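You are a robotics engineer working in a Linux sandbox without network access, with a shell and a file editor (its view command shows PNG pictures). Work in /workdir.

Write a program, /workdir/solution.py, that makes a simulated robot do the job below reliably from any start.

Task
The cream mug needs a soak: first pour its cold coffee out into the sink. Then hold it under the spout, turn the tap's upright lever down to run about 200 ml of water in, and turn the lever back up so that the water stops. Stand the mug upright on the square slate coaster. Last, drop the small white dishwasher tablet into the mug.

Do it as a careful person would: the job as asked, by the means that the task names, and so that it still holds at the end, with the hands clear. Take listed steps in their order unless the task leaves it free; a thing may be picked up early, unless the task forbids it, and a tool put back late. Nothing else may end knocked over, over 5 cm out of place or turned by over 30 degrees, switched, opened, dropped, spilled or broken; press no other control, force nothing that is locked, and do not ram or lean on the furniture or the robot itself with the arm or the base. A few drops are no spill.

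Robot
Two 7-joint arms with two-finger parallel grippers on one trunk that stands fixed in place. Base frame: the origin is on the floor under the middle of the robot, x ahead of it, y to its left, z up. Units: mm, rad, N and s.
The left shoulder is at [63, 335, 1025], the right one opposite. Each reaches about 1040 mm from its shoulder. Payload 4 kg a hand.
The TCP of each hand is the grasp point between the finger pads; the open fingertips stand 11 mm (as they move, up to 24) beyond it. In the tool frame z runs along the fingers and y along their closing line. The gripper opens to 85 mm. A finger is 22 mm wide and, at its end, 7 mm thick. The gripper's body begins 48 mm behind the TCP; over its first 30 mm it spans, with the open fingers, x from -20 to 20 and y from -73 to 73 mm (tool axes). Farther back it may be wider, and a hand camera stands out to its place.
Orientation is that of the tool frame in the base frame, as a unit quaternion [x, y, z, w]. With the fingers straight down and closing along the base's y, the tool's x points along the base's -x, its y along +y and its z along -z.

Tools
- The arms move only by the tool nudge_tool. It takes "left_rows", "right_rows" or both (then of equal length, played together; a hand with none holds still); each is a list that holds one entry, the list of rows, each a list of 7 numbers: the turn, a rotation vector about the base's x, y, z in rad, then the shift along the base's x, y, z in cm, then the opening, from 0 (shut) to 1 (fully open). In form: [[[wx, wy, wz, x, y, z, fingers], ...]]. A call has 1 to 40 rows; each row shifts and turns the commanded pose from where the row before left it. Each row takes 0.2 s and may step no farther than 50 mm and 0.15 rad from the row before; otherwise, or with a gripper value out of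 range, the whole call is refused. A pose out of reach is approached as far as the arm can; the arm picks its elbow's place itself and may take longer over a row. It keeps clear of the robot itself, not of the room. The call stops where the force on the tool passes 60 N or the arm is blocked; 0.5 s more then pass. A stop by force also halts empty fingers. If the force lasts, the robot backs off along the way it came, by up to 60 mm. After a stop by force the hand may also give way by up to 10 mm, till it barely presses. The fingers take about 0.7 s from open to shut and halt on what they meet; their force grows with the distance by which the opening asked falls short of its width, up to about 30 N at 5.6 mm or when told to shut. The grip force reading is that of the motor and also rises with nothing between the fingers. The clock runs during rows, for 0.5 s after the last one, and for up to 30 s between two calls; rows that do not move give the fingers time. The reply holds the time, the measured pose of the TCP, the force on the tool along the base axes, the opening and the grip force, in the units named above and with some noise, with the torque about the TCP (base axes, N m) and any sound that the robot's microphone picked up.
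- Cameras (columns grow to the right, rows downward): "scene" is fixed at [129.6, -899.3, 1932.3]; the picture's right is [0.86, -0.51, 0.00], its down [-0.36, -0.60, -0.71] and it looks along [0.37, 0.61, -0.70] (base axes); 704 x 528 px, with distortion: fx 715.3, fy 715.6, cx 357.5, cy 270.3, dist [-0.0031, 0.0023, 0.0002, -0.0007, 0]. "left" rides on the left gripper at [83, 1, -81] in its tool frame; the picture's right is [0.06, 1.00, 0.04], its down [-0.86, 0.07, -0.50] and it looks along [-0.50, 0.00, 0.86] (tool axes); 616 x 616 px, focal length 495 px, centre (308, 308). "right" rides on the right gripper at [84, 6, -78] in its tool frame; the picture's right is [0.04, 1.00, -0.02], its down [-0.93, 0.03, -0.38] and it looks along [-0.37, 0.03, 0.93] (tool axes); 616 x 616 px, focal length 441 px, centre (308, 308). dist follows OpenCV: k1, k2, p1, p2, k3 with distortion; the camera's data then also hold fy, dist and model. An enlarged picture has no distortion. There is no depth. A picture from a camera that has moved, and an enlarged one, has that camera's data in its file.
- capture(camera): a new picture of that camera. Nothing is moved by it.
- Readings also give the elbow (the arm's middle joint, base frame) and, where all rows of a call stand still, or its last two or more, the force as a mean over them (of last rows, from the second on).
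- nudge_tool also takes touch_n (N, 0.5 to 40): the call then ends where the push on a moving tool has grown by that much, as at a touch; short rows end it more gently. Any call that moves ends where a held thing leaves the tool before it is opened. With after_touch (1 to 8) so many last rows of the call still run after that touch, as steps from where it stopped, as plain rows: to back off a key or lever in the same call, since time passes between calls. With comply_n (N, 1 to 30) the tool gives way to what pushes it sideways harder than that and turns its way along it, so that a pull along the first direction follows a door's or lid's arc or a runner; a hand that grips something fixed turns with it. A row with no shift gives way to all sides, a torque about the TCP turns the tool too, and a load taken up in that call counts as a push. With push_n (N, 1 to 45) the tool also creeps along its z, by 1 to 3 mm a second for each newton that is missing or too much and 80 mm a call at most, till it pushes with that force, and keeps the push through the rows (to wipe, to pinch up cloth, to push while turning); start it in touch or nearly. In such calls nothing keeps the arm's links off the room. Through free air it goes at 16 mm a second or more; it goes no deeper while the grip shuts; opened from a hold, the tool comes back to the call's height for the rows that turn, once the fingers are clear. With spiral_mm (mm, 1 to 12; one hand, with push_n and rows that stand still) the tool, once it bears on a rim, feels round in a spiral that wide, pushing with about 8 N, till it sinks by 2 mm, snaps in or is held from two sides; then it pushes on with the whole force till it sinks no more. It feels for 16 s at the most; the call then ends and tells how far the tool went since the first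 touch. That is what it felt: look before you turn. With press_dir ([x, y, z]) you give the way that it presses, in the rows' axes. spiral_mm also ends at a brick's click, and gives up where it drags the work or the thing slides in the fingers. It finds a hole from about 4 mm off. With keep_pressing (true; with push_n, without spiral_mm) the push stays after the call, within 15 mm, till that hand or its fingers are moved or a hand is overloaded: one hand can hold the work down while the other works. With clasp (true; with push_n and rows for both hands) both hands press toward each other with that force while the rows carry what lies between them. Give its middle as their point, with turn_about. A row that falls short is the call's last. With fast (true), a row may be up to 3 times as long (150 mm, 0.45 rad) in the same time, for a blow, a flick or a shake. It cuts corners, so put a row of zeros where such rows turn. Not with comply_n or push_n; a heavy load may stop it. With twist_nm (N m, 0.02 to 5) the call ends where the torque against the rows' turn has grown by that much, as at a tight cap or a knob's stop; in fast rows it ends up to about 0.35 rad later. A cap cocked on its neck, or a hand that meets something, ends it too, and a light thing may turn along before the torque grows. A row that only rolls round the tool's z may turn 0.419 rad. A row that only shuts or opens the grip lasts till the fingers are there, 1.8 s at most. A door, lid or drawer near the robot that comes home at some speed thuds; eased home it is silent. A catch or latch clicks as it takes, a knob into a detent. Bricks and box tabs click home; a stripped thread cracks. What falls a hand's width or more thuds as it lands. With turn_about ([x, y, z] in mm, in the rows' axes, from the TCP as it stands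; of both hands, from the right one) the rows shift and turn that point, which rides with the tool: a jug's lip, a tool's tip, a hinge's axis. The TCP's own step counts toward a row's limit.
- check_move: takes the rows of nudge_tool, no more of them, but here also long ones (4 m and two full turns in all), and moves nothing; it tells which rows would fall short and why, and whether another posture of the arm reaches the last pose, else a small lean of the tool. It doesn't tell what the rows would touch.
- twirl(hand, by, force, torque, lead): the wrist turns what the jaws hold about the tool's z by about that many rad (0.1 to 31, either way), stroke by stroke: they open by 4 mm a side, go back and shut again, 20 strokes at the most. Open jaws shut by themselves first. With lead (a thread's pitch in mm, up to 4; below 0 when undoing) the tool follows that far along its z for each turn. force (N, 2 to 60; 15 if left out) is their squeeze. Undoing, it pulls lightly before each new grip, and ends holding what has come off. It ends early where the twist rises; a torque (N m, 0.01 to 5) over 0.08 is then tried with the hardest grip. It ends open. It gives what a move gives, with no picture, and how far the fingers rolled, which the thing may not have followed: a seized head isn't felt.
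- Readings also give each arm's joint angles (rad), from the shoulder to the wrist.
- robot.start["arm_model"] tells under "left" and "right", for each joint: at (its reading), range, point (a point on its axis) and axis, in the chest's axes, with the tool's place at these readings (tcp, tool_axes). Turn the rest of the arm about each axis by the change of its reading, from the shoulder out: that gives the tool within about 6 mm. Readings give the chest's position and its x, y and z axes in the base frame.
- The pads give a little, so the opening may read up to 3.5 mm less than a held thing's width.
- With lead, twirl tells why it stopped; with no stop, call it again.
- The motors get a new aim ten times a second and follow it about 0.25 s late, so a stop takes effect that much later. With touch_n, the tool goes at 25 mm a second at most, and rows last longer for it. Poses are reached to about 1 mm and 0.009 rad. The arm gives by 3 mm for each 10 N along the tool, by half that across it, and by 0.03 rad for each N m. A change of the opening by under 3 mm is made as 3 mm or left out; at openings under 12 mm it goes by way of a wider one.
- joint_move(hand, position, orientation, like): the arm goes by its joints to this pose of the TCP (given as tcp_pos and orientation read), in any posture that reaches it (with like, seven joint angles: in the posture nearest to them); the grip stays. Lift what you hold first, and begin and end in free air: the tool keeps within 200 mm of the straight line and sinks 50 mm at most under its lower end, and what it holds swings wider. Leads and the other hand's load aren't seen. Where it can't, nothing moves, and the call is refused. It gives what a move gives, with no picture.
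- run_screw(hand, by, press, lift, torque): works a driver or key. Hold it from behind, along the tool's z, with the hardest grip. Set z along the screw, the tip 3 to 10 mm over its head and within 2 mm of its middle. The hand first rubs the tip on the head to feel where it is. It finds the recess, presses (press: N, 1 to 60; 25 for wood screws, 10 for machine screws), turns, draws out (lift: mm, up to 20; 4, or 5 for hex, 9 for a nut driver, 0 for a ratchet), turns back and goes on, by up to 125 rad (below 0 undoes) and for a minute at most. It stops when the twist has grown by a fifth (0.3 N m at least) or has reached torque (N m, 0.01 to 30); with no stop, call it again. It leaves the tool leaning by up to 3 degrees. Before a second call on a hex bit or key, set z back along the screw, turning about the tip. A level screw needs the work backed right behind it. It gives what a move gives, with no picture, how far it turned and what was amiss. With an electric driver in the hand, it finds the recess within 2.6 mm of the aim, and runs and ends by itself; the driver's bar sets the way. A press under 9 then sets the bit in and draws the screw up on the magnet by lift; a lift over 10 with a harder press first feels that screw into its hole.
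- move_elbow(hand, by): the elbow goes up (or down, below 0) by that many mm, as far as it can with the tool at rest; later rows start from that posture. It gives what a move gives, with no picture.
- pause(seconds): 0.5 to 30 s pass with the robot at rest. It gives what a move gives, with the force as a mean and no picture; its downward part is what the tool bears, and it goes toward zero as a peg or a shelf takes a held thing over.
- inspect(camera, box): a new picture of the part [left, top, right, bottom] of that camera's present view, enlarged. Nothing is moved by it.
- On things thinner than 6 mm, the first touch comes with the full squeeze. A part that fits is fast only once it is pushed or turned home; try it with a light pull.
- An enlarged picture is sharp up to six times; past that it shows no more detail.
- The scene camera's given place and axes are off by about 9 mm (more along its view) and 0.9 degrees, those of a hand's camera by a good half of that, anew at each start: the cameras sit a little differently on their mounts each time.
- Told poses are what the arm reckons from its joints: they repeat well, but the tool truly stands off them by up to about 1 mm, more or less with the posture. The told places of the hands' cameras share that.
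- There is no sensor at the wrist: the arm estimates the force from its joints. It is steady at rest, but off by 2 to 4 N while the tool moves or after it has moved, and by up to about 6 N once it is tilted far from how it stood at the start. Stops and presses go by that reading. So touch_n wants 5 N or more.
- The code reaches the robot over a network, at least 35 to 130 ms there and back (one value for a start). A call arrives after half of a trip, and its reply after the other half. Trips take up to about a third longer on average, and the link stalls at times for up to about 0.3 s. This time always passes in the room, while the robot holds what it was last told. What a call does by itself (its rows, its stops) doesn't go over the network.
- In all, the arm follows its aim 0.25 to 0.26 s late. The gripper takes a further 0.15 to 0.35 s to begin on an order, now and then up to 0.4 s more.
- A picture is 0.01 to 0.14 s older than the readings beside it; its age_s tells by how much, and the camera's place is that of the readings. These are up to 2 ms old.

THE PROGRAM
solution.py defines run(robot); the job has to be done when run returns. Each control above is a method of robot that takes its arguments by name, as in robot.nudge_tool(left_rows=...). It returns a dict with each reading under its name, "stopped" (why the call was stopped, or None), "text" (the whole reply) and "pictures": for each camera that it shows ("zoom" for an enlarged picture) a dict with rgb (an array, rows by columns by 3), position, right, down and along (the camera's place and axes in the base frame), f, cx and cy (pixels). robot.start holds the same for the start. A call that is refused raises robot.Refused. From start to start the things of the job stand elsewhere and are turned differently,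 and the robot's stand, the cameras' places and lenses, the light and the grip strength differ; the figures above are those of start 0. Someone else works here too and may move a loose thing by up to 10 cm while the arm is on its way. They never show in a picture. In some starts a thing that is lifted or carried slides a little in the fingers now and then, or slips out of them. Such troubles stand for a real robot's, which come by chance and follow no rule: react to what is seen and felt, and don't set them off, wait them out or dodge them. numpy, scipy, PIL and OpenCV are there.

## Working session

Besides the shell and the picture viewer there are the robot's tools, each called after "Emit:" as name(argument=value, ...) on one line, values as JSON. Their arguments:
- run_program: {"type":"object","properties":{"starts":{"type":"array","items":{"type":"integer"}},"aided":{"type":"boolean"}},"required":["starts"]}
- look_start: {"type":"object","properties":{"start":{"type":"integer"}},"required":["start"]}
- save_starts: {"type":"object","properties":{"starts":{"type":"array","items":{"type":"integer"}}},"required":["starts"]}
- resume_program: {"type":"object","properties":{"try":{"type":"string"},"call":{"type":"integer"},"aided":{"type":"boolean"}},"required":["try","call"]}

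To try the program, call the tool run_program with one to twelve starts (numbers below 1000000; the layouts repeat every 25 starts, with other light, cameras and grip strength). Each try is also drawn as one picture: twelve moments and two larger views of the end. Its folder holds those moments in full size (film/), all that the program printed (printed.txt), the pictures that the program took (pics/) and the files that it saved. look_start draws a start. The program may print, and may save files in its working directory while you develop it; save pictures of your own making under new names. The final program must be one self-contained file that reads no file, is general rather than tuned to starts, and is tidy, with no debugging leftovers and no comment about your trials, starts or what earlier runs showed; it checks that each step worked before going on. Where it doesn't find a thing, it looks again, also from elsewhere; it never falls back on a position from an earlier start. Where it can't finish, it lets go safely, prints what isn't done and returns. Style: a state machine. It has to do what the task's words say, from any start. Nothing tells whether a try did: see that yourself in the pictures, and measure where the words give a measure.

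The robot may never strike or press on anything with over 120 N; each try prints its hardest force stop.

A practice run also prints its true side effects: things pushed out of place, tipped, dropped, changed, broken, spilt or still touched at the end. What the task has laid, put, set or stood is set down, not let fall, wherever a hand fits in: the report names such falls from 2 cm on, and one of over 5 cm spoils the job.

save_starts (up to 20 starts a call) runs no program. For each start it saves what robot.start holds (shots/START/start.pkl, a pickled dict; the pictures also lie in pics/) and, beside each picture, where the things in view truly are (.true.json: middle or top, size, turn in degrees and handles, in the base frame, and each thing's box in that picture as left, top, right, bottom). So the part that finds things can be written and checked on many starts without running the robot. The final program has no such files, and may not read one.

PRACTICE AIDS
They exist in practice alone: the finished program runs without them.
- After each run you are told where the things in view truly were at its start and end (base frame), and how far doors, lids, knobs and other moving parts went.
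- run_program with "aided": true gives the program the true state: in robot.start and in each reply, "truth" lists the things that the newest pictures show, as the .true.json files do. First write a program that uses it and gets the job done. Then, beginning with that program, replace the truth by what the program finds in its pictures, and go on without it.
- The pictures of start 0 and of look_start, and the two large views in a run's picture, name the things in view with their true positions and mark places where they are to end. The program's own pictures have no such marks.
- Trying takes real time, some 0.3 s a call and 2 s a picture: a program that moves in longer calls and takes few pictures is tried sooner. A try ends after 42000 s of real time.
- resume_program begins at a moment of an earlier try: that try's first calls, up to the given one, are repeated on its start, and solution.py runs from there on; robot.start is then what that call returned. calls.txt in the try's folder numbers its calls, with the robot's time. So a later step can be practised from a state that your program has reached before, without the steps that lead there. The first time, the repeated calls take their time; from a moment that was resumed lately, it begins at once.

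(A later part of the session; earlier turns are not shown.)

```bash
cd /workdir/dev && sed -n 381,720p p5_job.py
```

```text
        grip = moved(lever_pose(self.kitchen, grip, angle, angle), shift)
        arm.go(moved(grip, back=36))
        if arm.feel(grip, 10):
            raise Setback("the hand met something on its way round the lever")
        self.lever = Lever(arm, replace(self.kitchen, origin=self.kitchen.origin + shift))
        if not self.lever.seize(angle):
            self.lever = None
            arm.set_opening(LEVER_OPENING)
            raise Setback("the fingers missed the lever")

    def leave_lever(self):
        """Lets the lever go and sees that it stands upright."""
        lever, self.lever = self.lever, None
        lever.arm.set_opening(LEVER_OPENING)
        lever.arm.go(moved(lever.grip, back=STAND_OFF), pace=(18.0, 0.1))
        seen = find_lever([self.eyes.snap(lever.arm.name)], lever.kitchen, known=True)
        if not seen or seen[1] > 0:
            raise Setback("the lever is not seen upright")
        self.tap_hand = None

    def run_water(self, amount, scales=None):
        """Opens the tap and shuts it when this much has run; `scales` is an arm that feels the flow."""
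        lever = self.lever
        swept = lever.swept(self.link.clock) if lever.log else 0.0
        self.tap_hand = lever.arm
        lever.open(np.clip(amount / (3.5 * self.flow), 5 * DEG, LEVER_ANGLE))
        times, weights = [], []
        while True:
            left = amount / self.flow - (lever.swept(self.link.clock) - swept) - lever.closing_sweep()
            wait = left / max(lever.angle, 2 * DEG)
            if wait < 1.1 or len(times) > 20:
                break
            self.link.call("pause", seconds=0.5)
            times.append(self.link.clock)
            if scales:
                weights.append(-scales.reading("mean force")[2] * ML_PER_NEWTON)
            if len(weights) > 1:
                self.flow = np.clip(np.polyfit(times, weights, 1)[0] / max(lever.angle, 2 * DEG), 30, 300)
        time.sleep(float(np.clip(wait, 0, 1.1)))
        lever.shut()

    def judge_water(self):
        print(f"          the mug holds {self.water:.0f} ml")
        if self.water > WATER_MOST:
            self.contents = Contents.COFFEE     # too much: it is poured out again
        elif self.water >= WATER_LEAST:
            self.contents = Contents.WATER

    def weigh(self, arm):
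        self.link.call("pause", seconds=1.0)
        return -arm.reading("mean force")[2] * ML_PER_NEWTON

    def fill(self):
        hold, holder = self.hold, self.hold.arm
        setups = self.plan.setups[hold.grip]
        holds = list({tuple(pose): pose for _, pose, _ in setups}.values())
        pose = self.travel(((holder, hold.corrected(pose), (), pose) for pose in holds), "under the spout")
        self.take_lever(self.other(holder), [grip for _, p, grip in setups if np.array_equal(p, pose)], False)
        while self.contents is Contents.NOTHING:
            self.watch_hold()
            if norm(hold.corrected(pose)[:3] - holder.tcp) > 5 or abs(hold.pitch - holder.pose[4]) > 4 * DEG:
                holder.follow(holder.straight([hold.corrected(pose)], Arm.SLOW))
            tare = self.weigh(holder) - self.water
            self.run_water(WATER_ML - self.water, holder)
            before, weighed = self.water, self.weigh(holder) - tare
            picture, rim, axis = self.watch_hold()
            self.water = water_volume(picture, self.mug, rim, axis, weighed)
            self.judge_water()
            if self.water < before + 5:
                raise Setback("no water came into the mug")
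        self.leave_lever()
        first = self.weigh(holder)
        if self.weigh(holder) > first + 5:
            self.tap_hand = self.other(holder)
            raise Setback("the water still runs")
        return State.CARRY_MUG

    def look_into_mug(self):
        picture = self.look_at(self.mug.rim, 230, 40 * DEG)
        self.mug = find_mug([picture], self.kitchen, self.mug) or self.mug
        return picture

    def fill_standing(self):
        levers = [(cost, self.arms[hand], grip) for hand in HANDS for grip, cost in zip(*self.plan.levers[hand])]
        if not levers:
            raise Setback("neither hand reaches the lever")
        arm = min(levers, key=lambda lever: lever[0])[1]
        print("          the hands can't reach spout and lever at once, so the mug stands under the spout")
        self.take_lever(arm, self.plan.levers[arm.name][0][:12], True)
        amount = min(WATER_ML - self.water, 150)
        self.run_water(amount)
        swept, before = self.lever.swept(self.link.clock), self.water
        self.water += amount
        self.leave_lever()
        arm.set_opening(FULL_OPENING)
        self.water = water_volume(self.look_into_mug(), self.mug, self.mug.rim, UP, self.water)
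        if amount > 60:
            self.flow = np.clip((self.water - before) / swept, 30, 300)
        self.judge_water()
        return State.FILL_STANDING if self.contents is Contents.NOTHING else State.PICK_MUG

    def stand_mug(self, puts):
        """Stands the held mug on the first of these (spot, azimuth) that it gets to; returns that spot."""
        hold, arm = self.hold, self.hold.arm

        def options():
            for spot, azimuth in puts:
                pose = mug_grip(self.mug, self.plan.spots[spot], azimuth, hold.planned_pitch)
                down = hold.corrected(pose)
                yield arm, moved(down, LIFT * UP), (down, moved(down, back=STAND_OFF)), (spot, pose)

        spot, pose = self.travel(options(), "to stand the mug down")
        self.watch_hold()
        down = hold.corrected(pose)
        doubt = 12 if spot == MugPlan.BOWL else 5
        arm.go(moved(down, (doubt + 3) * UP), pace=Arm.SLOW)
        arm.follow(arm.straight([moved(down, -doubt * UP)], (1.6, 0.03)), touch_n=7)
        rim = arm.tcp + arm.axes @ hold.rim
        self.mug = replace(self.mug, foot=np.append(rim[:2], self.plan.spots[spot][2]),
                           handle=pose[3] + MugPlan.TURNS[hold.turn])
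        self.let_mug_go()
        self.withdraw(arm)
        return spot

    def let_mug_go(self):
        arm, self.hold = self.hold.arm, None
        arm.load = np.zeros((0, 4))
        arm.set_opening(FULL_OPENING)

    def set_down(self):
        hold, arm = self.hold, self.hold.arm
        if self.contents is Contents.WATER:
            self.park(self.other(arm))
            coaster = find_coaster([self.eyes.snap("scene")], self.kitchen, self.coaster)
            if coaster and norm(coaster.top - self.coaster.top) > 15:
                self.coaster = coaster
            self.plan = MugPlan(self.arms, self.mug, self.coaster, self.obstacles())
        puts = self.plan.puts(self.contents, hold.grip, hold.turn)
        spot = self.stand_mug(puts + self.plan.refuges(hold.grip, hold.turn))
        if spot == MugPlan.COASTER:
            return State.CHECK_MUG
        self.mug = find_mug([self.eyes.snap(arm.name)], self.kitchen, self.mug)
        return State.FILL_STANDING if spot == MugPlan.BOWL and self.mug else State.PICK_MUG

    def check_mug(self):
        """Sees that the mug stands on the coaster and, once the tablet is dropped, that it lies inside."""
        picture = self.look_at((self.mug.foot + self.mug.rim) / 2, 270, 50 * DEG)
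        self.mug = self.locate(find_mug, "mug", [picture], self.mug)
        self.coaster = self.locate(find_coaster, "coaster", [picture], self.coaster)
        self.on_coaster = norm((self.mug.foot - self.coaster.top)[:2]) < 12
        if self.tablet_dropped and not self.tablet_in:
            self.tablet_in = holds_tablet(picture, self.mug)
            if not self.tablet_in:
                self.tablet = self.locate(find_tablet, "tablet")
                self.tablet_dropped = False
        if not self.on_coaster:
            return State.PICK_MUG
        return State.DONE if self.tablet_in else State.PICK_TABLET

    def tablet_drops(self, arm, middle):
        """(cost, pose) that have the held tablet in the mug's mouth, best first."""
        turn, pitch, height = combinations(np.arange(-60, 61, 20) * DEG, np.arange(5, 86, 10) * DEG, (-8, 4, 14, 26))
        poses = make_pose(self.mug.rim + height[:, None] * UP, arm.bearing(self.mug.rim) + turn, pitch)
        poses = moved(poses, -tool_axes(poses) @ middle)
        costs = np.max([arm.strain(p, self.obstacles(), 45.0) for p in (poses, moved(poses, 35 * UP))], 0)
        costs = np.where(height > 26 - 36 * pitch, costs + height / 30, np.inf)
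        return [(costs[i], poses[i]) for i, in best(costs, 10)]

    def tablet_picks(self, tablet, hands=HANDS):
        """(cost, arm, grip, width), best first; a hand that can't take it on to the mug comes last."""
        grips, widths = tablet_grips(tablet)
        obstacles, picks = self.obstacles(without=[self.tablet]), []
        obstacles.posts += [(top - 3 * UP, radius) for top, radius in self.coaster.posts()]
        for arm in (self.arms[hand] for hand in hands):
            onward = min((cost for cost, _ in self.tablet_drops(arm, np.array([0, 0, 18.0]))), default=10.0)
            costs = np.max([arm.strain(p, obstacles, 62.0) for p in (
                grips, moved(grips, back=STAND_OFF), moved(grips, LIFT * UP))], 0)
            costs += onward + 0.5 * np.cos(grips[:, 4]) + widths / 60
            picks += [(costs[i], arm, grips[i], widths[i]) for i, in best(costs, 6)]
        return sorted(picks, key=lambda pick: pick[0])

    def pick_tablet(self):
        self.tablet = self.tablet or self.locate(find_tablet, "tablet")

        def options():
            for _, arm, grip, _ in self.tablet_picks(self.tablet):
                near = moved(grip, back=STAND_OFF)
                yield arm, self.hover_pose(arm, near), (near, grip, moved(grip, LIFT * UP)), (arm, grip)

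        arm, grip = self.travel(options(), "to the tablet")
        planned, hover = self.tablet, arm.pose
        for close in (False, True):
            self.tablet = find_tablet([self.eyes.snap(arm.name)], self.kitchen, self.tablet, self.mug)
            if not self.tablet or norm((self.tablet.top - planned.top)[:2]) > 14:
                print("          the tablet is not where it was seen before")
                if close:
                    arm.go(hover)
                return State.PICK_TABLET
            grips, widths = tablet_grips(self.tablet)
            same = np.argmin(np.abs(wrap(grips[:, 3:5] - grip[3:5])).sum(1))
            grip, width = grips[same], widths[same]
            if close:
                arm.set_opening(width + 24)
            arm.go(moved(grip, back=24 if close else STAND_OFF))
        if arm.feel(grip, 8):
            if norm(arm.tcp - grip[:3]) > 7:
                raise Setback("the hand met something on its way round the tablet")
            arm.go(moved(arm.pose, 3 * UP))
        held = arm.set_opening(0)
        if abs(held - width) > 6:
            raise Setback(f"the fingers shut to {held:.0f} mm, which is not the tablet's width")
        self.tablet_hold = arm, (self.tablet.top - UP * self.tablet.size[2] / 2 - arm.tcp) @ arm.axes
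        arm.go(moved(grip, LIFT * UP), pace=Arm.SLOW)
        return State.DROP_TABLET

    def has_tablet(self):
        return self.tablet_hold[0].grip == 0 and self.tablet_hold[0].opening > 9

    def lay_tablet(self, spots):
        """Lays the held tablet on the first of these spots that the hand gets to."""
        arm, middle = self.tablet_hold
        poses = [make_pose(spot + UP * self.tablet.size[2] / 2, arm.bearing(spot), arm.pose[4]) for spot in spots]
        poses = [moved(pose, -tool_axes(pose) @ middle) for pose in poses]
        azimuth = arm.pose[3]
        spot, pose = self.travel(((arm, moved(pose, LIFT * UP), (pose,), (spot, pose))
                                  for spot, pose in zip(spots, poses)), "to lay the tablet down")
        arm.feel(pose, 7)
        arm.set_opening(arm.opening + 20)
        self.tablet_hold = None
        self.tablet = replace(self.tablet, top=spot + UP * self.tablet.size[2], yaw=self.tablet.yaw + pose[3] - azimuth)
        self.withdraw(arm)
        arm.set_opening(FULL_OPENING)

    def drop_tablet(self):
        arm, middle = self.tablet_hold
        if not self.has_tablet():
            raise Setback("the tablet has left the fingers")
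        drops = self.tablet_drops(arm, middle)
        if not drops:
            # Out of this hand's reach: hand it over by way of a spot that is near both shoulders.
            spots = MugPlan.free_spots(self.mug, self.coaster, self.obstacles())
            self.lay_tablet(sorted(spots, key=lambda spot: max(norm(spot - a.shoulder) for a in self.arms.values())))
            return State.PICK_TABLET
        arm.load = np.array([[*middle, 22.0]])
        try:
            pose = self.travel(((arm, moved(pose, 35 * UP), (pose,), pose) for _, pose in drops), "over the mug")
        finally:
            arm.load = np.zeros((0, 4))
        if not self.has_tablet():
            raise Setback("the tablet has left the fingers")
        mug = find_mug([self.eyes.snap(arm.name), self.eyes.snap("scene")], self.kitchen, self.mug)
        if mug and norm((mug.foot - self.mug.foot)[:2]) > 10:
            print("          the mug is not where it was seen before")
            self.mug = mug
            return State.DROP_TABLET
        if arm.feel(pose, 7) and self.has_tablet():
            raise Setback("the hand met something over the mug")
        arm.set_opening(arm.opening + 9)
        self.tablet_hold, self.tablet_dropped = None, True
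        arm.go(moved(pose, 35 * UP), pace=Arm.SLOW)
        arm.set_opening(FULL_OPENING)
        return State.CHECK_MUG

    def secure_tap(self):
        """Shuts the tap if it may be running."""
        if self.tap_hand and not self.lever:
            obstacles = self.obstacles(self.tap_hand)
            self.take_lever(self.tap_hand, lever_grips(self.tap_hand, obstacles)[0][:12], self.hold is None)
        if self.lever:
            try:
                self.lever.shut()
            finally:
                self.leave_lever()

    def free_hands(self):
        """Forgets what has left the fingers, and draws the empty hands back and opens them."""
        if self.hold and not self.has_mug():
            self.let_mug_go()
            self.mug = None
        if self.tablet_hold and not self.has_tablet():
            self.tablet_dropped = norm((self.tablet_hold[0].tcp - self.mug.rim)[:2]) < 70
            self.tablet_hold = self.tablet = None
        busy = [self.hold and self.hold.arm, self.tablet_hold and self.tablet_hold[0]]
        for arm in self.arms.values():
            if arm not in busy and arm.name not in self.parked:
                if arm.grip == 0:
                    arm.set_opening(arm.opening + 20)
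                if arm.tcp[2] < self.kitchen.top + 160:
                    self.withdraw(arm)
                self.park(arm)
            if arm not in busy and arm.grip < 1:
                arm.set_opening(FULL_OPENING)

    def recover(self):
        if not self.surveyed:
            return State.SURVEY
        self.secure_tap()
        self.free_hands()
        if self.hold:
            arm = self.hold.arm
            if abs(arm.pose[5]) > 0.01:
                arm.go(moved(arm.pose, roll=-arm.pose[5]))
            return State.CARRY_MUG
        if self.tablet_hold:
            return State.DROP_TABLET
        self.mug = self.mug or self.locate(find_mug, "mug")
        if self.contents is Contents.WATER and self.mug.foot[2] > self.kitchen.top - 50:
            return State.CHECK_MUG
        under_spout = norm((self.mug.foot - self.kitchen.point(Kitchen.OUTLET))[:2]) < 18
        return State.FILL_STANDING if under_spout and self.contents is Contents.NOTHING else State.PICK_MUG

    def put_all_down(self):
        if self.hold:
            self.stand_mug(self.plan.refuges(self.hold.grip, self.hold.turn))
        if self.tablet_hold:
            spots = MugPlan.free_spots(self.mug, self.coaster, self.obstacles())
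            self.lay_tablet(sorted(spots, key=lambda spot: norm(spot - self.tablet_hold[0].tcp)))

    def finish(self):
        """Leaves the tap shut and the hands empty and clear, and says what isn't done."""
        if self.surveyed:
            for step in (self.secure_tap, self.free_hands, self.put_all_down, self.free_hands):
                try:
                    step()
                except Setback as setback:
                    print(f"          {setback}")
        undone = [step for step, done in (
            ("pouring the mug out", self.contents is not Contents.COFFEE),
            ("running the water in", self.contents is Contents.WATER),
            ("shutting the tap", self.tap_hand is None),
            ("standing the mug on the coaster", self.on_coaster),
            ("dropping the tablet in", self.tablet_in),
            ("clearing the hands", len(self.parked) == len(HANDS))) if not done]
        print("Not done: " + "; ".join(undone) if undone else "The job is done.")


def run(robot):
    Job(robot).run()
```

```bash
cd /workdir/dev && cat p3_stub.py p6_stub.py p7_debug.py mock.py pk.py mont.py tr.py
```

```text
import pickle, inspect as _inspect
TRUE={}
@dataclass
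class Mount:
    position: np.ndarray
    axes: np.ndarray
class Eyes:
    def __init__(s,link,arms):
        s.link=link; s.arms=arms; s.mounts={}; s.n=0; TRUE.clear()
        for h,a in arms.items():
            c=link.readings['pictures'][h]
            s.mounts[h]=Mount((c['position']-a.tcp)@a.axes,a.axes.T@np.c_[c['right'],c['down'],c['along']])
        for t in link.readings['truth']: TRUE[t['name']]=t
        if not getattr(link.robot.__class__,'MOCK',0): pickle.dump(dict(link.readings),open('start.pkl','wb'))
    def snap(s,name):
        d=s.link.call('capture',camera=name)
        for t in d['truth']: TRUE[t['name']]=t
        if not getattr(s.link.robot.__class__,'MOCK',0):
            tag=[f.function for f in _inspect.stack()[1:6]]
            tag='-'.join(tag[:tag.index('run')][::-1]) if 'run' in tag else 'x'
            s.n+=1
            pickle.dump({'name':name,'pic':d['pictures'][name],'state':{k:v for k,v in s.link.readings.items() if k not in('pictures','arm_model','text')},'truth':dict(TRUE)},open(f's{s.n:02d}_{name}_{tag}.pkl','wb'))
        return name
    def calibrate(s,hand,picture):
        s.arms[hand].set_opening(25); s.snap(hand); s.arms[hand].set_opening(85)
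    def measure_kitchen(s,pictures,k): return k
def true_kitchen():
    k=TRUE['sink bowl']; return Kitchen(np.array([*k['centre'][:2],k['foot_top_z'][1]]),(k['yaw']+90)*DEG,(k['size'][0]+k['size'][1])/727)
def likely_clutter(k): return [(k.point((110,-680,260)),130.),(k.point((150,-520,33)),70.),(k.point((-240,-790,22)),95.)]
def find_clutter(p,k): return likely_clutter(k)
def find_mug(p,k,near=None,mug=None):
    m=TRUE['mug']; a=m['yaw']*DEG; c=np.array(m['centre'])-heading(a)*(m['size'][0]-m['size'][1])/2
    return Mug(np.array([c[0],c[1],m['foot_top_z'][0]]),a,k.scale)
def _block(n):
    m=TRUE.get(n); return m and Block(np.array([*m['centre'][:2],m['foot_top_z'][1]]),m['yaw']*DEG,np.array(m['size']))
def find_coaster(p,k,near=None,mug=None): return _block('slate coaster')
def find_tablet(p,k,near=None,mug=None): return _block('dishwasher tablet')
def find_held_rim(p,mug,rim,axis,y):
    print('            held: rim',rim.round(),'true',TRUE['mug']['foot_top_z'],TRUE['mug'].get('tilt')); return None
def holds_coffee(*a): return False
def holds_tablet(*a): return True
def water_volume(p,mug,rim,axis,guess): return guess
def find_lever(p,k,known=False):
    l=TRUE['tap lever']; print('            lever',l['now'],k.local(np.array(l['handles'][0])).round(1))
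    a=l['now']*DEG if l['now']>1 else 0.
    sp=k.point(Kitchen.LEVER_GRIP)-k.point(Kitchen.LEVER_PIVOT)
    return np.array(l['handles'][0])-k.point(Kitchen.LEVER_PIVOT)-rotation(-k.axes[:,1]*a)@sp, a




Job.spot_sink=lambda s: true_kitchen()


np.set_printoptions(precision=1,suppress=True,linewidth=200)
_sw=Lever.swing
def _swing(s,aim):
    _sw(s,aim); print(f'            swing t {s.arm.link.clock} aim {aim/DEG:.1f} angle {s.angle/DEG:.1f} F {(s.arm.reading("wrist_force")-s.idle_force)@s.kitchen.axes} w {s.arm.opening}')
Lever.swing=_swing
_rw=Job.run_water
def _run(s,*a):
    _rw(s,*a); print(f'            flow {s.flow:.0f} swept*flow {s.lever.swept(s.link.clock)*s.flow:.0f}')
Job.run_water=_run
_tr=Job.travel
def _travel(s,o,aim,alone=True):
    o=list(o); t=time.time(); tag=_tr(s,[(a,g,th,(i,tg)) for i,(a,g,th,tg) in enumerate(o)],aim,alone); a=o[tag[0]][0]
    print(f'            {aim}: {a.name} #{tag[0]}/{len(o)} at {s.kitchen.local(a.tcp).round()} az {wrap(a.pose[3]-s.kitchen.yaw)/DEG:.0f} pitch {a.pose[4]/DEG:.0f} err {norm(a.tcp-o[tag[0]][1][:3]):.1f} q {a.reading("joint angles")}')
    return tag[1]
Job.travel=_travel
_call=Link.call
_seen=set()
def _c(s,control,**k):
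    d=_call(s,control,**k)
    for l in d.get('text','').split('\n'):
        if not l.startswith(('left','right','chest','time','taken')) and l and (l not in _seen or 'so far' not in l): _seen.add(l); print('            !!',s.clock,control,l[:200])
    return d
Link.call=_c
"""Kinematic stand-in for the robot, to test the planner on many layouts."""
import sys,io,contextlib,time as _t,copy
src=''.join(open(f'/workdir/dev/{p}.py').read() for p in ['p1_base','p2_arm','p3_stub','p4_plan','p5_job','p6_stub','p7_debug'])
open('/tmp/mocksrc.py','w').write(src); exec(compile(src,'/tmp/mocksrc.py','exec'))
from tr import truth,start
time.sleep=lambda s:None
class Mock:
    MOCK=1
    class Refused(Exception): pass
    def __init__(s,st,T):
        s.T=T; s.t=0; TRUE.clear(); TRUE.update(T); s.k=true_kitchen()
        T['tap lever']={'name':'tap lever','now':0,'handles':[s.k.point(Kitchen.LEVER_GRIP)]}
        s.start=dict(st,truth=list(T.values())); L=Link(s); s.A={h:Arm(L,h) for h in HANDS}
        s.q={h:np.array(st[h+'_joint angles']) for h in HANDS}; s.w={h:85. for h in HANDS}; s.held={h:None for h in HANDS}; s.water=0; s.mingap=99; s.short=0; s.picks=0; s.lv=None; s.jm=0
    def rep(s,dt):
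        s.t+=dt; s.water+=dt*1.7*s.T['tap lever']['now']; d={'stopped':None,'time_s':round(s.t,1),'truth':list(s.T.values())}
        for h in HANDS:
            t,R,P,_=s.A[h].forward(s.q[h]); F=[0,0,-s.water/102]
            d.update({h+'_tcp_pos':t,h+'_orientation':Rotation.from_matrix(R).as_quat(),h+'_joint angles':s.q[h],h+'_elbow':P[3],h+'_opening':s.w[h],h+'_wrist_force':F,h+'_mean force':F})
        return d
    def pose(s,t,R):
        az=azimuth_of(R[:,2]) if abs(R[2,2])<0.9999 else 0.; p=make_pose(t,az,np.arcsin(np.clip(-R[2,2],-1,1))); x=R[:,0]@tool_axes(p); p[5]=np.arctan2(x[1],x[0]); return p
    def capture(s,camera): return dict(s.rep(0.1),pictures={})
    def pause(s,seconds): return s.rep(seconds+0.5)
    def move_elbow(s,hand,by):
        a=s.A[hand]; t,R,P,A=a.forward(s.q[hand]); p=s.pose(t,R); z0=P[3][2]
        for i in range(60):
            t,R,P,A=a.forward(s.q[hand]); n=np.linalg.svd(np.vstack([np.cross(A,t-P).T,300*A.T]))[2][-1]
            c=[a.inverse(s.q[hand]+0.05*g*n,p) for g in(1,-1)]; c=max(c,key=lambda c:c[1][2])
            if c[1][2]<=P[3][2]+0.05 or c[2]>1 or P[3][2]>z0+by: break
            s.q[hand]=c[0]
        return s.rep(2)
    def joint_move(s,hand,position,orientation,like):
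        s.jm+=1
        s.q[hand],_,e=s.A[hand].inverse(np.array(like),s.pose(np.array(position),Rotation.from_quat(orientation).as_matrix())); assert e<2; return s.rep(8)
    def nudge_tool(s,left_rows=None,right_rows=None,**k):
        h='left' if left_rows else 'right'; rows=np.array((left_rows or right_rows)[0]); a=s.A[h]
        assert len(rows)<=40 and norm(rows[:,:3]).max()<=0.15 and norm(rows[:,3:6]).max()<=5,(len(rows),norm(rows[:,:3]).max(),norm(rows[:,3:6]).max())
        t,R,_,_=a.forward(s.q[h]); o=HANDS[1-HANDS.index(h)]; to,Ro,Po,_=s.A[o].forward(s.q[o]); ob=Obstacles(s.k,likely_clutter(s.k)[:1],s.A[o].balls(s.pose(to,Ro),Po[3],s.w[o],a.load))
        for r in rows:
            t=t+10*r[3:6]; R=rotation(r[:3])@R; p=s.pose(t,R); s.q[h],el,e=a.inverse(s.q[h],p); s.short=max(s.short,e)
            g=ob.gap(a.balls(p,el,s.w[h],a.load))
            if g<min(s.mingap,0): print('            GAP',g)
            s.mingap=min(s.mingap,g); H=s.held[h]
            if r[6]*85>s.w[h]: s.held[h]=None; s.w[h]=r[6]*85
            elif H=='lever':
                d=(t-s.lv)@s.k.axes; s.T['tap lever']['now']=max(0,np.arctan2(-d[0],d[2]+85)/DEG)
            elif H:
                m=s.T[H[0]]; c=t+R@H[1]; m['centre']=c; m['yaw']=azimuth_of(R@H[2])/DEG; m['foot_top_z']=[round(c[2]-m['size'][2]/2),round(c[2]+m['size'][2]/2)]
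                l=s.k.local(c); floor=s.k.top-(170*s.k.scale if abs(l[0])<185 and abs(l[1])<168 else 0)
                if 'touch_n' in k and m['foot_top_z'][0]<=floor: return dict(s.rep(0.5),stopped='touch')
            elif r[6]*85<s.w[h]:
                s.w[h]=r[6]*85
                for n,rad in(('dishwasher tablet',30),('mug',45)):
                    m=s.T[n]
                    if r[6]==0 and norm(np.array(m['centre'])-t)<rad:
                        s.held[h]=(n,(m['centre']-t)@R,heading(m['yaw']*DEG)@R); s.picks+=1
                        s.w[h]=m['size'][1] if n=='mug' or abs(s.held[h][2][1])<0.5 else m['size'][0]
                if r[6]==0 and norm(t-s.k.point(Kitchen.LEVER_GRIP))<20: s.held[h]='lever'; s.w[h]=11.; s.lv=t
            s.rep(0.2)
        return s.rep(0.5)
def layout(n):
    st=start(n%25); T=copy.deepcopy(truth(n%25))
    if n<25: return st,T
    rng=np.random.default_rng(n); TRUE.update(T); k=true_kitchen()
    rob=k.local(np.zeros(3))*k.scale+rng.uniform(-1,1,3)*[12,40,0]; yaw=k.yaw+rng.uniform(-4,4)*DEG
    o=-rotation(UP*yaw)@rob; T['sink bowl']['centre']=[o[0],o[1],0]; T['sink bowl']['yaw']=yaw/DEG-90; k=true_kitchen(); P=[]
    for name,lo,hi,far in(('mug',(-270,-600),(30,-260),950),('slate coaster',(-150,-520),(235,-280),980),('dishwasher tablet',(-295,-700),(95,-250),900)):
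        while 1:
            p=k.point([*rng.uniform(lo,hi),0])
            if all(norm(p-q)>115 for q in P) and all(norm(p[:2]-t[:2])>r+40 for t,r in likely_clutter(k)) and min(norm(p[:2]-[60,y]) for y in(330,-330))<far: break
        P.append(p); T[name]['centre'][:2]=p[:2]; T[name]['yaw']=rng.uniform(-180,180)
    return st,T
if __name__=='__main__':
    ns=eval(sys.argv[1])
    for n in ns:
        st,T=layout(n); m=Mock(st,T); buf=io.StringIO(); t0=_t.time()
        try:
            with contextlib.redirect_stdout(buf): run(m)
        finally:
            if len(ns)==1: print(buf.getvalue())
        o=buf.getvalue().split('\n'); why=[o[i-1].strip() for i,l in enumerate(o) if 'RECOVER' in l]
        lv=[l.split('lever: ')[1].split(' #')[0]+l.split(']')[1].split('err')[0] for l in o if 'to the lever:' in l][:1]
        print(n,f'yaw {m.k.yaw/DEG:.0f} t {m.t:.0f} cpu {_t.time()-t0:.0f} picks {m.picks} jm {m.jm} gap {m.mingap:.0f} short {m.short:.0f} water {m.water:.0f}',*lv,'STAND' if any('FILL_ST' in l for l in o) else '',o[-2][:60],why[:2],flush=True)
import sys,pickle,cv2
from mont import mont
def load(f): return pickle.load(open(f,'rb'))
if __name__=='__main__':
    ims=[]
    for n in sys.argv[4:]:
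        i=load(f'{sys.argv[1]}/{n}.pkl')['pic']['rgb'][...,::-1].copy(); cv2.putText(i,n,(5,22),0,0.8,(255,255,0),2); ims.append(i)
    mont(ims,int(sys.argv[2]),'/workdir/dev/m.png',float(sys.argv[3]))
import sys, cv2, numpy as np
def mont(files, cols, out, scale=1.0):
    ims=[cv2.imread(f) if isinstance(f,str) else f for f in files]
    h=max(i.shape[0] for i in ims); w=max(i.shape[1] for i in ims)
    rows=(len(ims)+cols-1)//cols
    M=np.zeros((rows*h,cols*w,3),np.uint8)
    for k,i in enumerate(ims):
        M[(k//cols)*h:(k//cols)*h+i.shape[0],(k%cols)*w:(k%cols)*w+i.shape[1]]=i
    if scale!=1: M=cv2.resize(M,None,fx=scale,fy=scale,interpolation=cv2.INTER_AREA)
    cv2.imwrite(out,M)
if __name__=='__main__':
    mont(sys.argv[4:],int(sys.argv[2]),sys.argv[1],float(sys.argv[3]))
import json,pickle
def truth(s):
    T={}
    for c in ['scene','left','right']:
        for t in json.load(open(f'/workdir/shots/{s}/pics/000_{c}.true.json'))['things']: T[t['name']]=t
    return T
def start(s): return pickle.load(open(f'/workdir/shots/{s}/start.pkl','rb'))
```

```bash
cd /workdir/dev && (OMP_NUM_THREADS=1 timeout 560 python3 mock.py "range(0,13)" > /tmp/m1.txt 2>&1 & OMP_NUM_THREADS=1 timeout 560 python3 mock.py "range(13,25)" > /tmp/m2.txt 2>&1; wait); cat /tmp/m1.txt /tmp/m2.txt
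```

```text
0 yaw 1 t 184 cpu 6 picks 2 jm 4 gap 27 short 1 water 196 right az 43 pitch 0   The job is done. []
1 yaw -1 t 220 cpu 13 picks 3 jm 4 gap 19 short 1 water 194 right az 40 pitch 0   The job is done. []
2 yaw -2 t 180 cpu 6 picks 2 jm 4 gap 28 short 2 water 194 right az 43 pitch 0   The job is done. []
Traceback (most recent call last):
  File "/tmp/mocksrc.py", line 944, in run
    state = getattr(self, state.name.lower())()
  File "/tmp/mocksrc.py", line 1232, in fill
    self.run_water(WATER_ML - self.water, holder)
    ~~~~~~~~~~~~~~^^^^^^^^^^^^^^^^^^^^^^^^^^^^^^^
  File "/tmp/mocksrc.py", line 1519, in _run
    _rw(s,*a); print(f'            flow {s.flow:.0f} swept*flow {s.lever.swept(s.link.clock)*s.flow:.0f}')
    ~~~^^^^^^
  File "/tmp/mocksrc.py", line 1208, in run_water
    lever.shut()
    ~~~~~~~~~~^^
  File "/tmp/mocksrc.py", line 869, in shut
    self.swing(self.angle)
    ~~~~~~~~~~^^^^^^^^^^^^
  File "/tmp/mocksrc.py", line 1515, in _swing
    _sw(s,aim); print(f'            swing t {s.arm.link.clock} aim {aim/DEG:.1f} angle {s.angle/DEG:.1f} F {(s.arm.reading("wrist_force")-s.idle_force)@s.kitchen.axes} w {s.arm.opening}')
    ~~~^^^^^^^
  File "/tmp/mocksrc.py", line 837, in swing
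    stopped = self.arm.follow([poses], aim=self.aimed)
  File "/tmp/mocksrc.py", line 468, in follow
    stopped = self.send(np.hstack([turn_between(axes[:-1], axes[1:]), shifts / 10]), **options)["stopped"]
              ~~~~~~~~~^^^^^^^^^^^^^^^^^^^^^^^^^^^^^^^^^^^^^^^^^^^^^^^^^^^^^^^^^^^^^^^^^^^^^^^^
  File "/tmp/mocksrc.py", line 453, in send
    return self.link.call("nudge_tool", **{f"{self.name}_rows": [rows]}, **options)
           ~~~~~~~~~~~~~~^^^^^^^^^^^^^^^^^^^^^^^^^^^^^^^^^^^^^^^^^^^^^^^^^^^^^^^^^^
  File "/tmp/mocksrc.py", line 1530, in _c
    d=_call(s,control,**k)
  File "/tmp/mocksrc.py", line 245, in call
    reply = getattr(self.robot, control)(**arguments)
  File "/workdir/dev/mock.py", line 38, in nudge_tool
    assert len(rows)<=40 and norm(rows[:,:3]).max()<=0.15 and norm(rows[:,3:6]).max()<=5,(len(rows),norm(rows[:,:3]).max(),norm(rows[:,3:6]).max())
           ^^^^^^^^^^^^^^^^^^^^^^^^^^^^^^^^^^^^^^^^^^^^^^^^^^^^^^^^^^^^^^^^^^^^^^^^^^^^^
AssertionError: (35, np.float64(0.15289604910856913), np.float64(0.7288153734427087))

During handling of the above exception, another exception occurred:

Traceback (most recent call last):
  File "/tmp/mocksrc.py", line 1439, in secure_tap
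    self.lever.shut()
    ~~~~~~~~~~~~~~~^^
  File "/tmp/mocksrc.py", line 869, in shut
    self.swing(self.angle)
    ~~~~~~~~~~^^^^^^^^^^^^
  File "/tmp/mocksrc.py", line 1515, in _swing
    _sw(s,aim); print(f'            swing t {s.arm.link.clock} aim {aim/DEG:.1f} angle {s.angle/DEG:.1f} F {(s.arm.reading("wrist_force")-s.idle_force)@s.kitchen.axes} w {s.arm.opening}')
    ~~~^^^^^^^
  File "/tmp/mocksrc.py", line 837, in swing
    stopped = self.arm.follow([poses], aim=self.aimed)
  File "/tmp/mocksrc.py", line 468, in follow
    stopped = self.send(np.hstack([turn_between(axes[:-1], axes[1:]), shifts / 10]), **options)["stopped"]
              ~~~~~~~~~^^^^^^^^^^^^^^^^^^^^^^^^^^^^^^^^^^^^^^^^^^^^^^^^^^^^^^^^^^^^^^^^^^^^^^^^
  File "/tmp/mocksrc.py", line 453, in send
    return self.link.call("nudge_tool", **{f"{self.name}_rows": [rows]}, **options)
           ~~~~~~~~~~~~~~^^^^^^^^^^^^^^^^^^^^^^^^^^^^^^^^^^^^^^^^^^^^^^^^^^^^^^^^^^
  File "/tmp/mocksrc.py", line 1530, in _c
    d=_call(s,control,**k)
  File "/tmp/mocksrc.py", line 245, in call
    reply = getattr(self.robot, control)(**arguments)
  File "/workdir/dev/mock.py", line 38, in nudge_tool
    assert len(rows)<=40 and norm(rows[:,:3]).max()<=0.15 and norm(rows[:,3:6]).max()<=5,(len(rows),norm(rows[:,:3]).max(),norm(rows[:,3:6]).max())
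           ^^^^^^^^^^^^^^^^^^^^^^^^^^^^^^^^^^^^^^^^^^^^^^^^^^^^^^^^^^^^^^^^^^^^^^^^^^^^^
AssertionError: (35, np.float64(0.1526282524234892), np.float64(0.7271848697901028))

During handling of the above exception, another exception occurred:

Traceback (most recent call last):
  File "/workdir/dev/mock.py", line 79, in <module>
    with contextlib.redirect_stdout(buf): run(m)
                                          ~~~^^^
  File "/tmp/mocksrc.py", line 1506, in run
    Job(robot).run()
    ~~~~~~~~~~~~~~^^
  File "/tmp/mocksrc.py", line 949, in run
    self.finish()
    ~~~~~~~~~~~^^
  File "/tmp/mocksrc.py", line 1492, in finish
    step()
    ~~~~^^
  File "/tmp/mocksrc.py", line 1441, in secure_tap
    self.leave_lever()
    ~~~~~~~~~~~~~~~~^^
  File "/tmp/mocksrc.py", line 1183, in leave_lever
    lever.arm.go(moved(lever.grip, back=STAND_OFF), pace=(18.0, 0.1))
    ~~~~~~~~~~~~^^^^^^^^^^^^^^^^^^^^^^^^^^^^^^^^^^^^^^^^^^^^^^^^^^^^^
  File "/tmp/mocksrc.py", line 484, in go
    self.run(self.straight(poses, pace))
    ~~~~~~~~^^^^^^^^^^^^^^^^^^^^^^^^^^^^
  File "/tmp/mocksrc.py", line 479, in run
    stopped = self.follow(path)
  File "/tmp/mocksrc.py", line 468, in follow
    stopped = self.send(np.hstack([turn_between(axes[:-1], axes[1:]), shifts / 10]), **options)["stopped"]
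              ~~~~~~~~~^^^^^^^^^^^^^^^^^^^^^^^^^^^^^^^^^^^^^^^^^^^^^^^^^^^^^^^^^^^^^^^^^^^^^^^^
  File "/tmp/mocksrc.py", line 453, in send
    return self.link.call("nudge_tool", **{f"{self.name}_rows": [rows]}, **options)
           ~~~~~~~~~~~~~~^^^^^^^^^^^^^^^^^^^^^^^^^^^^^^^^^^^^^^^^^^^^^^^^^^^^^^^^^^
  File "/tmp/mocksrc.py", line 1530, in _c
    d=_call(s,control,**k)
  File "/tmp/mocksrc.py", line 245, in call
    reply = getattr(self.robot, control)(**arguments)
  File "/workdir/dev/mock.py", line 38, in nudge_tool
    assert len(rows)<=40 and norm(rows[:,:3]).max()<=0.15 and norm(rows[:,3:6]).max()<=5,(len(rows),norm(rows[:,:3]).max(),norm(rows[:,3:6]).max())
           ^^^^^^^^^^^^^^^^^^^^^^^^^^^^^^^^^^^^^^^^^^^^^^^^^^^^^^^^^^^^^^^^^^^^^^^^^^^^^
AssertionError: (11, np.float64(0.24651930376292283), np.float64(1.76630437926559))
13 yaw -5 t 261 cpu 14 picks 4 jm 6 gap 24 short 2 water 191 right az 43 pitch 0   The job is done. []
14 yaw 1 t 181 cpu 6 picks 2 jm 4 gap 27 short 2 water 191 right az 40 pitch 0   The job is done. []
15 yaw 6 t 180 cpu 5 picks 2 jm 4 gap 27 short 2 water 192 right az 34 pitch 0   The job is done. []
16 yaw 41 t 110 cpu 12 picks 1 jm 2 gap 18 short 0 water 191 left az 28 pitch 30   Not done: standing the mug on the coaster; dropping the tabl ['no clear way back for the left arm', 'no clear way back for the left arm']
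17 yaw 1 t 233 cpu 11 picks 3 jm 5 gap 19 short 2 water 194 right az 40 pitch 0   The job is done. []
18 yaw 5 t 205 cpu 8 picks 3 jm 4 gap 27 short 2 water 194 right az 37 pitch 0   The job is done. []
19 yaw 3 t 223 cpu 9 picks 3 jm 5 gap 16 short 1 water 195 right az 43 pitch 0   The job is done. []
20 yaw -7 t 180 cpu 6 picks 2 jm 4 gap 21 short 0 water 196 right az 49 pitch 5   The job is done. []
21 yaw 5 t 184 cpu 191 picks 2 jm 4 gap 40 short 2 water 194 right az 40 pitch 0   Not done: standing the mug on the coaster; dropping the tabl ['found no clear way to stand the mug down', 'found no clear way to stand the mug down']
22 yaw 1 t 238 cpu 13 picks 4 jm 4 gap 19 short 0 water 194 right az 43 pitch 0   The job is done. []
23 yaw 52 t 599 cpu 94 picks 29 jm 3 gap -1 short 1 water 0  Not done: running the water in; standing the mug on the coas []
24 yaw 43 t 110 cpu 11 picks 1 jm 2 gap 23 short 0 water 194 left az 28 pitch 30   Not done: standing the mug on the coaster; dropping the tabl ['no clear way back for the left arm', 'no clear way back for the left arm']
```

View /workdir/start0/pics/000_scene.png

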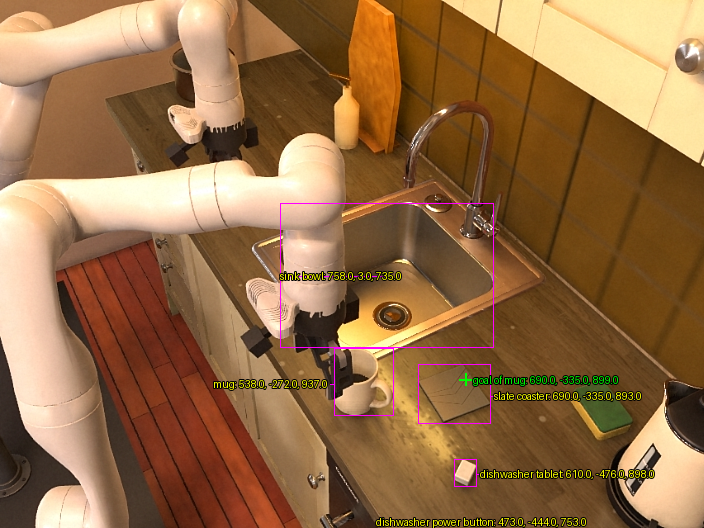

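```bash
cd /workdir/dev && OMP_NUM_THREADS=1 python3 mock.py "[3]" 2>/dev/null | cut -c1-190 | head -50
```

```text
   0.0 s  SURVEY
            to a viewpoint: left #0/10 at [-224.  124.  375.] az -22 pitch 30 err 0.2 q [-0.3 -0.3 -0.3  1.8 -0.5  0.6  0.5]
            to a viewpoint: right #0/10 at [-275. -138.  328.] az 27 pitch 30 err 0.2 q [-0.2 -0.1 -0.6  1.8 -0.3  0.4  0.3]
            to a viewpoint: right #0/20 at [-220. -418.  307.] az 17 pitch 40 err 0.2 q [-0.3  0.  -0.   1.7 -0.7  0.8  0.9]
            to a viewpoint: right #0/20 at [-217. -475.  340.] az -30 pitch 50 err 0.0 q [-0.1  0.1 -0.2  1.3  0.4  1.1 -0.6]
  34.6 s  PICK_MUG
            to the mug: left #0/12 at [-223. -145.  165.] az -46 pitch 20 err 0.0 q [-0.2  0.6 -1.2  2.1 -0.5 -0.7  0.9]
            held: rim [ 664. -131. 1005.] true [910.0, 1005.0] 0
  51.4 s  CARRY_MUG
            held: rim [ 664. -131. 1043.] true [949, 1044] 0
  51.5 s  POUR
            over the bowl: left #0/40 at [-50. -40.  70.] az -42 pitch 20 err 0.1 q [ 0.1  0.7 -0.1  1.9  0.6 -0.7 -0.3]
            held: rim [ 718.   82. 1008.] true [914, 1009] 0
  71.1 s  CARRY_MUG
            held: rim [ 718.   82. 1008.] true [914, 1009] 0
  71.2 s  FILL
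            under the spout: left #0/29 at [32.  2. 22.] az -11 pitch 20 err 0.2 q [ 0.5  0.8  0.3  1.8 -0.3 -0.6 -0. ]
            to the lever: right #0/9 at [ 104. -152.  188.] az 34 pitch 0 err 0.1 q [-0.2  1.1 -0.8  1.2  0.8 -0.4 -0. ]
            lever 0 [233.  -64.5 138. ]
            held: rim [796. 134. 960.] true [865, 960] 0
            swing t 89.8 aim 11.0 angle 11.0 F [ 0.   0.  -0.2] w 11.0
            swing t 91.1 aim 26.0 angle 26.0 F [ 0.   0.  -0.7] w 11.0
            swing t 94.8 aim -2.0 angle -2.0 F [ 0.   0.  -1.7] w 11.0
            swing t 95.5 aim -4.0 angle 2.3 F [ 0.   0.  -1.7] w 11.0
            swing t 96.2 aim -6.0 angle 15.9 F [ 0.   0.  -1.7] w 11.0
            GAP -9.916382430990211
            swing t 96.9 aim -8.0 angle 84.0 F [ 0.   0.  -1.8] w 11.0
            GAP -19.870700847077387
            swing t 97.6 aim -10.0 angle 141.8 F [ 0.   0.  -2.8] w 11.0
            swing t 98.3 aim -12.0 angle 153.5 F [ 0.   0.  -4.6] w 11.0
            swing t 99.0 aim -14.0 angle 158.0 F [ 0.   0.  -6.4] w 11.0
            swing t 100.1 aim -2.0 angle 142.0 F [ 0.  0. -9.] w 11.0
            swing t 100.8 aim -4.0 angle 144.3 F [  0.    0.  -10.7] w 11.0
            swing t 101.5 aim -6.0 angle 146.7 F [  0.    0.  -12.4] w 11.0
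            swing t 102.2 aim -8.0 angle 149.3 F [  0.    0.  -14.2] w 11.0
            swing t 102.9 aim -10.0 angle 152.1 F [  0.   0. -16.] w 11.0
            swing t 103.6 aim -12.0 angle 154.9 F [  0.    0.  -17.8] w 11.0
            swing t 104.3 aim -14.0 angle 157.6 F [  0.    0.  -19.6] w 11.0
```

```bash
cd /workdir/dev && OMP_NUM_THREADS=1 python3 mock.py "[16]" 2>/dev/null | cut -c1-190 | head -40
```

```text
   0.0 s  SURVEY
            to a viewpoint: left #0/10 at [-155.   81.  420.] az -15 pitch 50 err 0.0 q [-1.3 -0.3 -0.8  1.4 -0.2  1.3 -0. ]
            to a viewpoint: right #0/10 at [-295. -105.  327.] az 13 pitch 30 err 0.0 q [ 0.1  0.2 -0.9  1.6  0.5  0.4 -0.3]
            to a viewpoint: right #0/20 at [-226. -411.  308.] az 6 pitch 40 err 0.0 q [-0.2  0.7 -1.   1.   0.4  0.9  0.2]
            to a viewpoint: right #0/20 at [-295. -503.  308.] az -22 pitch 40 err 0.0 q [-0.2  0.4 -0.7  1.2  0.5  0.7 -0.3]
  34.8 s  PICK_MUG
            to the mug: right #0/12 at [-308. -548.  165.] az 29 pitch 20 err 0.0 q [-0.7  1.3 -1.6  1.1  0.4  0.9  1.1]
            held: rim [795. -45. 995.] true [900.0, 995.0] 0
  46.5 s  CARRY_MUG
            held: rim [ 795.  -45. 1033.] true [939, 1034] 0
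  46.6 s  POUR
            over the bowl: right #0/40 at [-50.  10.  70.] az 14 pitch 20 err 0.0 q [ 1.1  1.   0.3  1.2 -2.8  0.3  2.6]
            held: rim [576. 413. 998.] true [904, 999] 0
  69.4 s  CARRY_MUG
            held: rim [576. 413. 998.] true [904, 999] 0
  69.5 s  FILL
            under the spout: right #0/24 at [33. -4. 22.] az 22 pitch 20 err 0.3 q [ 1.1  1.3  0.8  0.7 -2.1  0.5  1.5]
            to the lever: left #18/20 at [ 114. -128.  259.] az 28 pitch 30 err 0.0 q [-2.7 -1.1 -2.   0.4 -0.   1.4 -1.1]
            lever 0 [233.  -64.5 138. ]
            held: rim [648. 457. 950.] true [855, 950] 0
            swing t 86.9 aim 11.0 angle 11.0 F [ 0.   0.  -0.2] w 11.0
            swing t 88.2 aim 26.0 angle 26.0 F [ 0.   0.  -0.7] w 11.0
            swing t 91.9 aim -2.0 angle -1.9 F [ 0.   0.  -1.7] w 11.0
            swing t 92.6 aim -4.0 angle -3.9 F [ 0.   0.  -1.7] w 11.0
            swing t 93.3 aim -3.9 angle -3.9 F [ 0.   0.  -1.7] w 11.0
            flow 97 swept*flow 175
            held: rim [648. 457. 950.] true [855, 950] 0
          the mug holds 175 ml
            held: rim [648. 457. 950.] true [855, 950] 0
            swing t 97.4 aim 5.0 angle 5.1 F [ 0.   0.  -1.8] w 11.0
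            swing t 99.3 aim -2.0 angle -1.9 F [ 0.   0.  -1.9] w 11.0
            swing t 100.0 aim -4.0 angle -3.9 F [ 0.   0.  -1.9] w 11.0
            swing t 100.7 aim -3.9 angle -3.9 F [ 0.   0.  -1.9] w 11.0
            flow 97 swept*flow 191
            held: rim [648. 457. 950.] true [855, 950] 0
          the mug holds 191 ml
            lever 0 [233.  -64.5 138. ]
 108.0 s  CARRY_MUG
            held: rim [648. 457. 950.] true [855, 950] 0
 108.1 s  SET_DOWN
```

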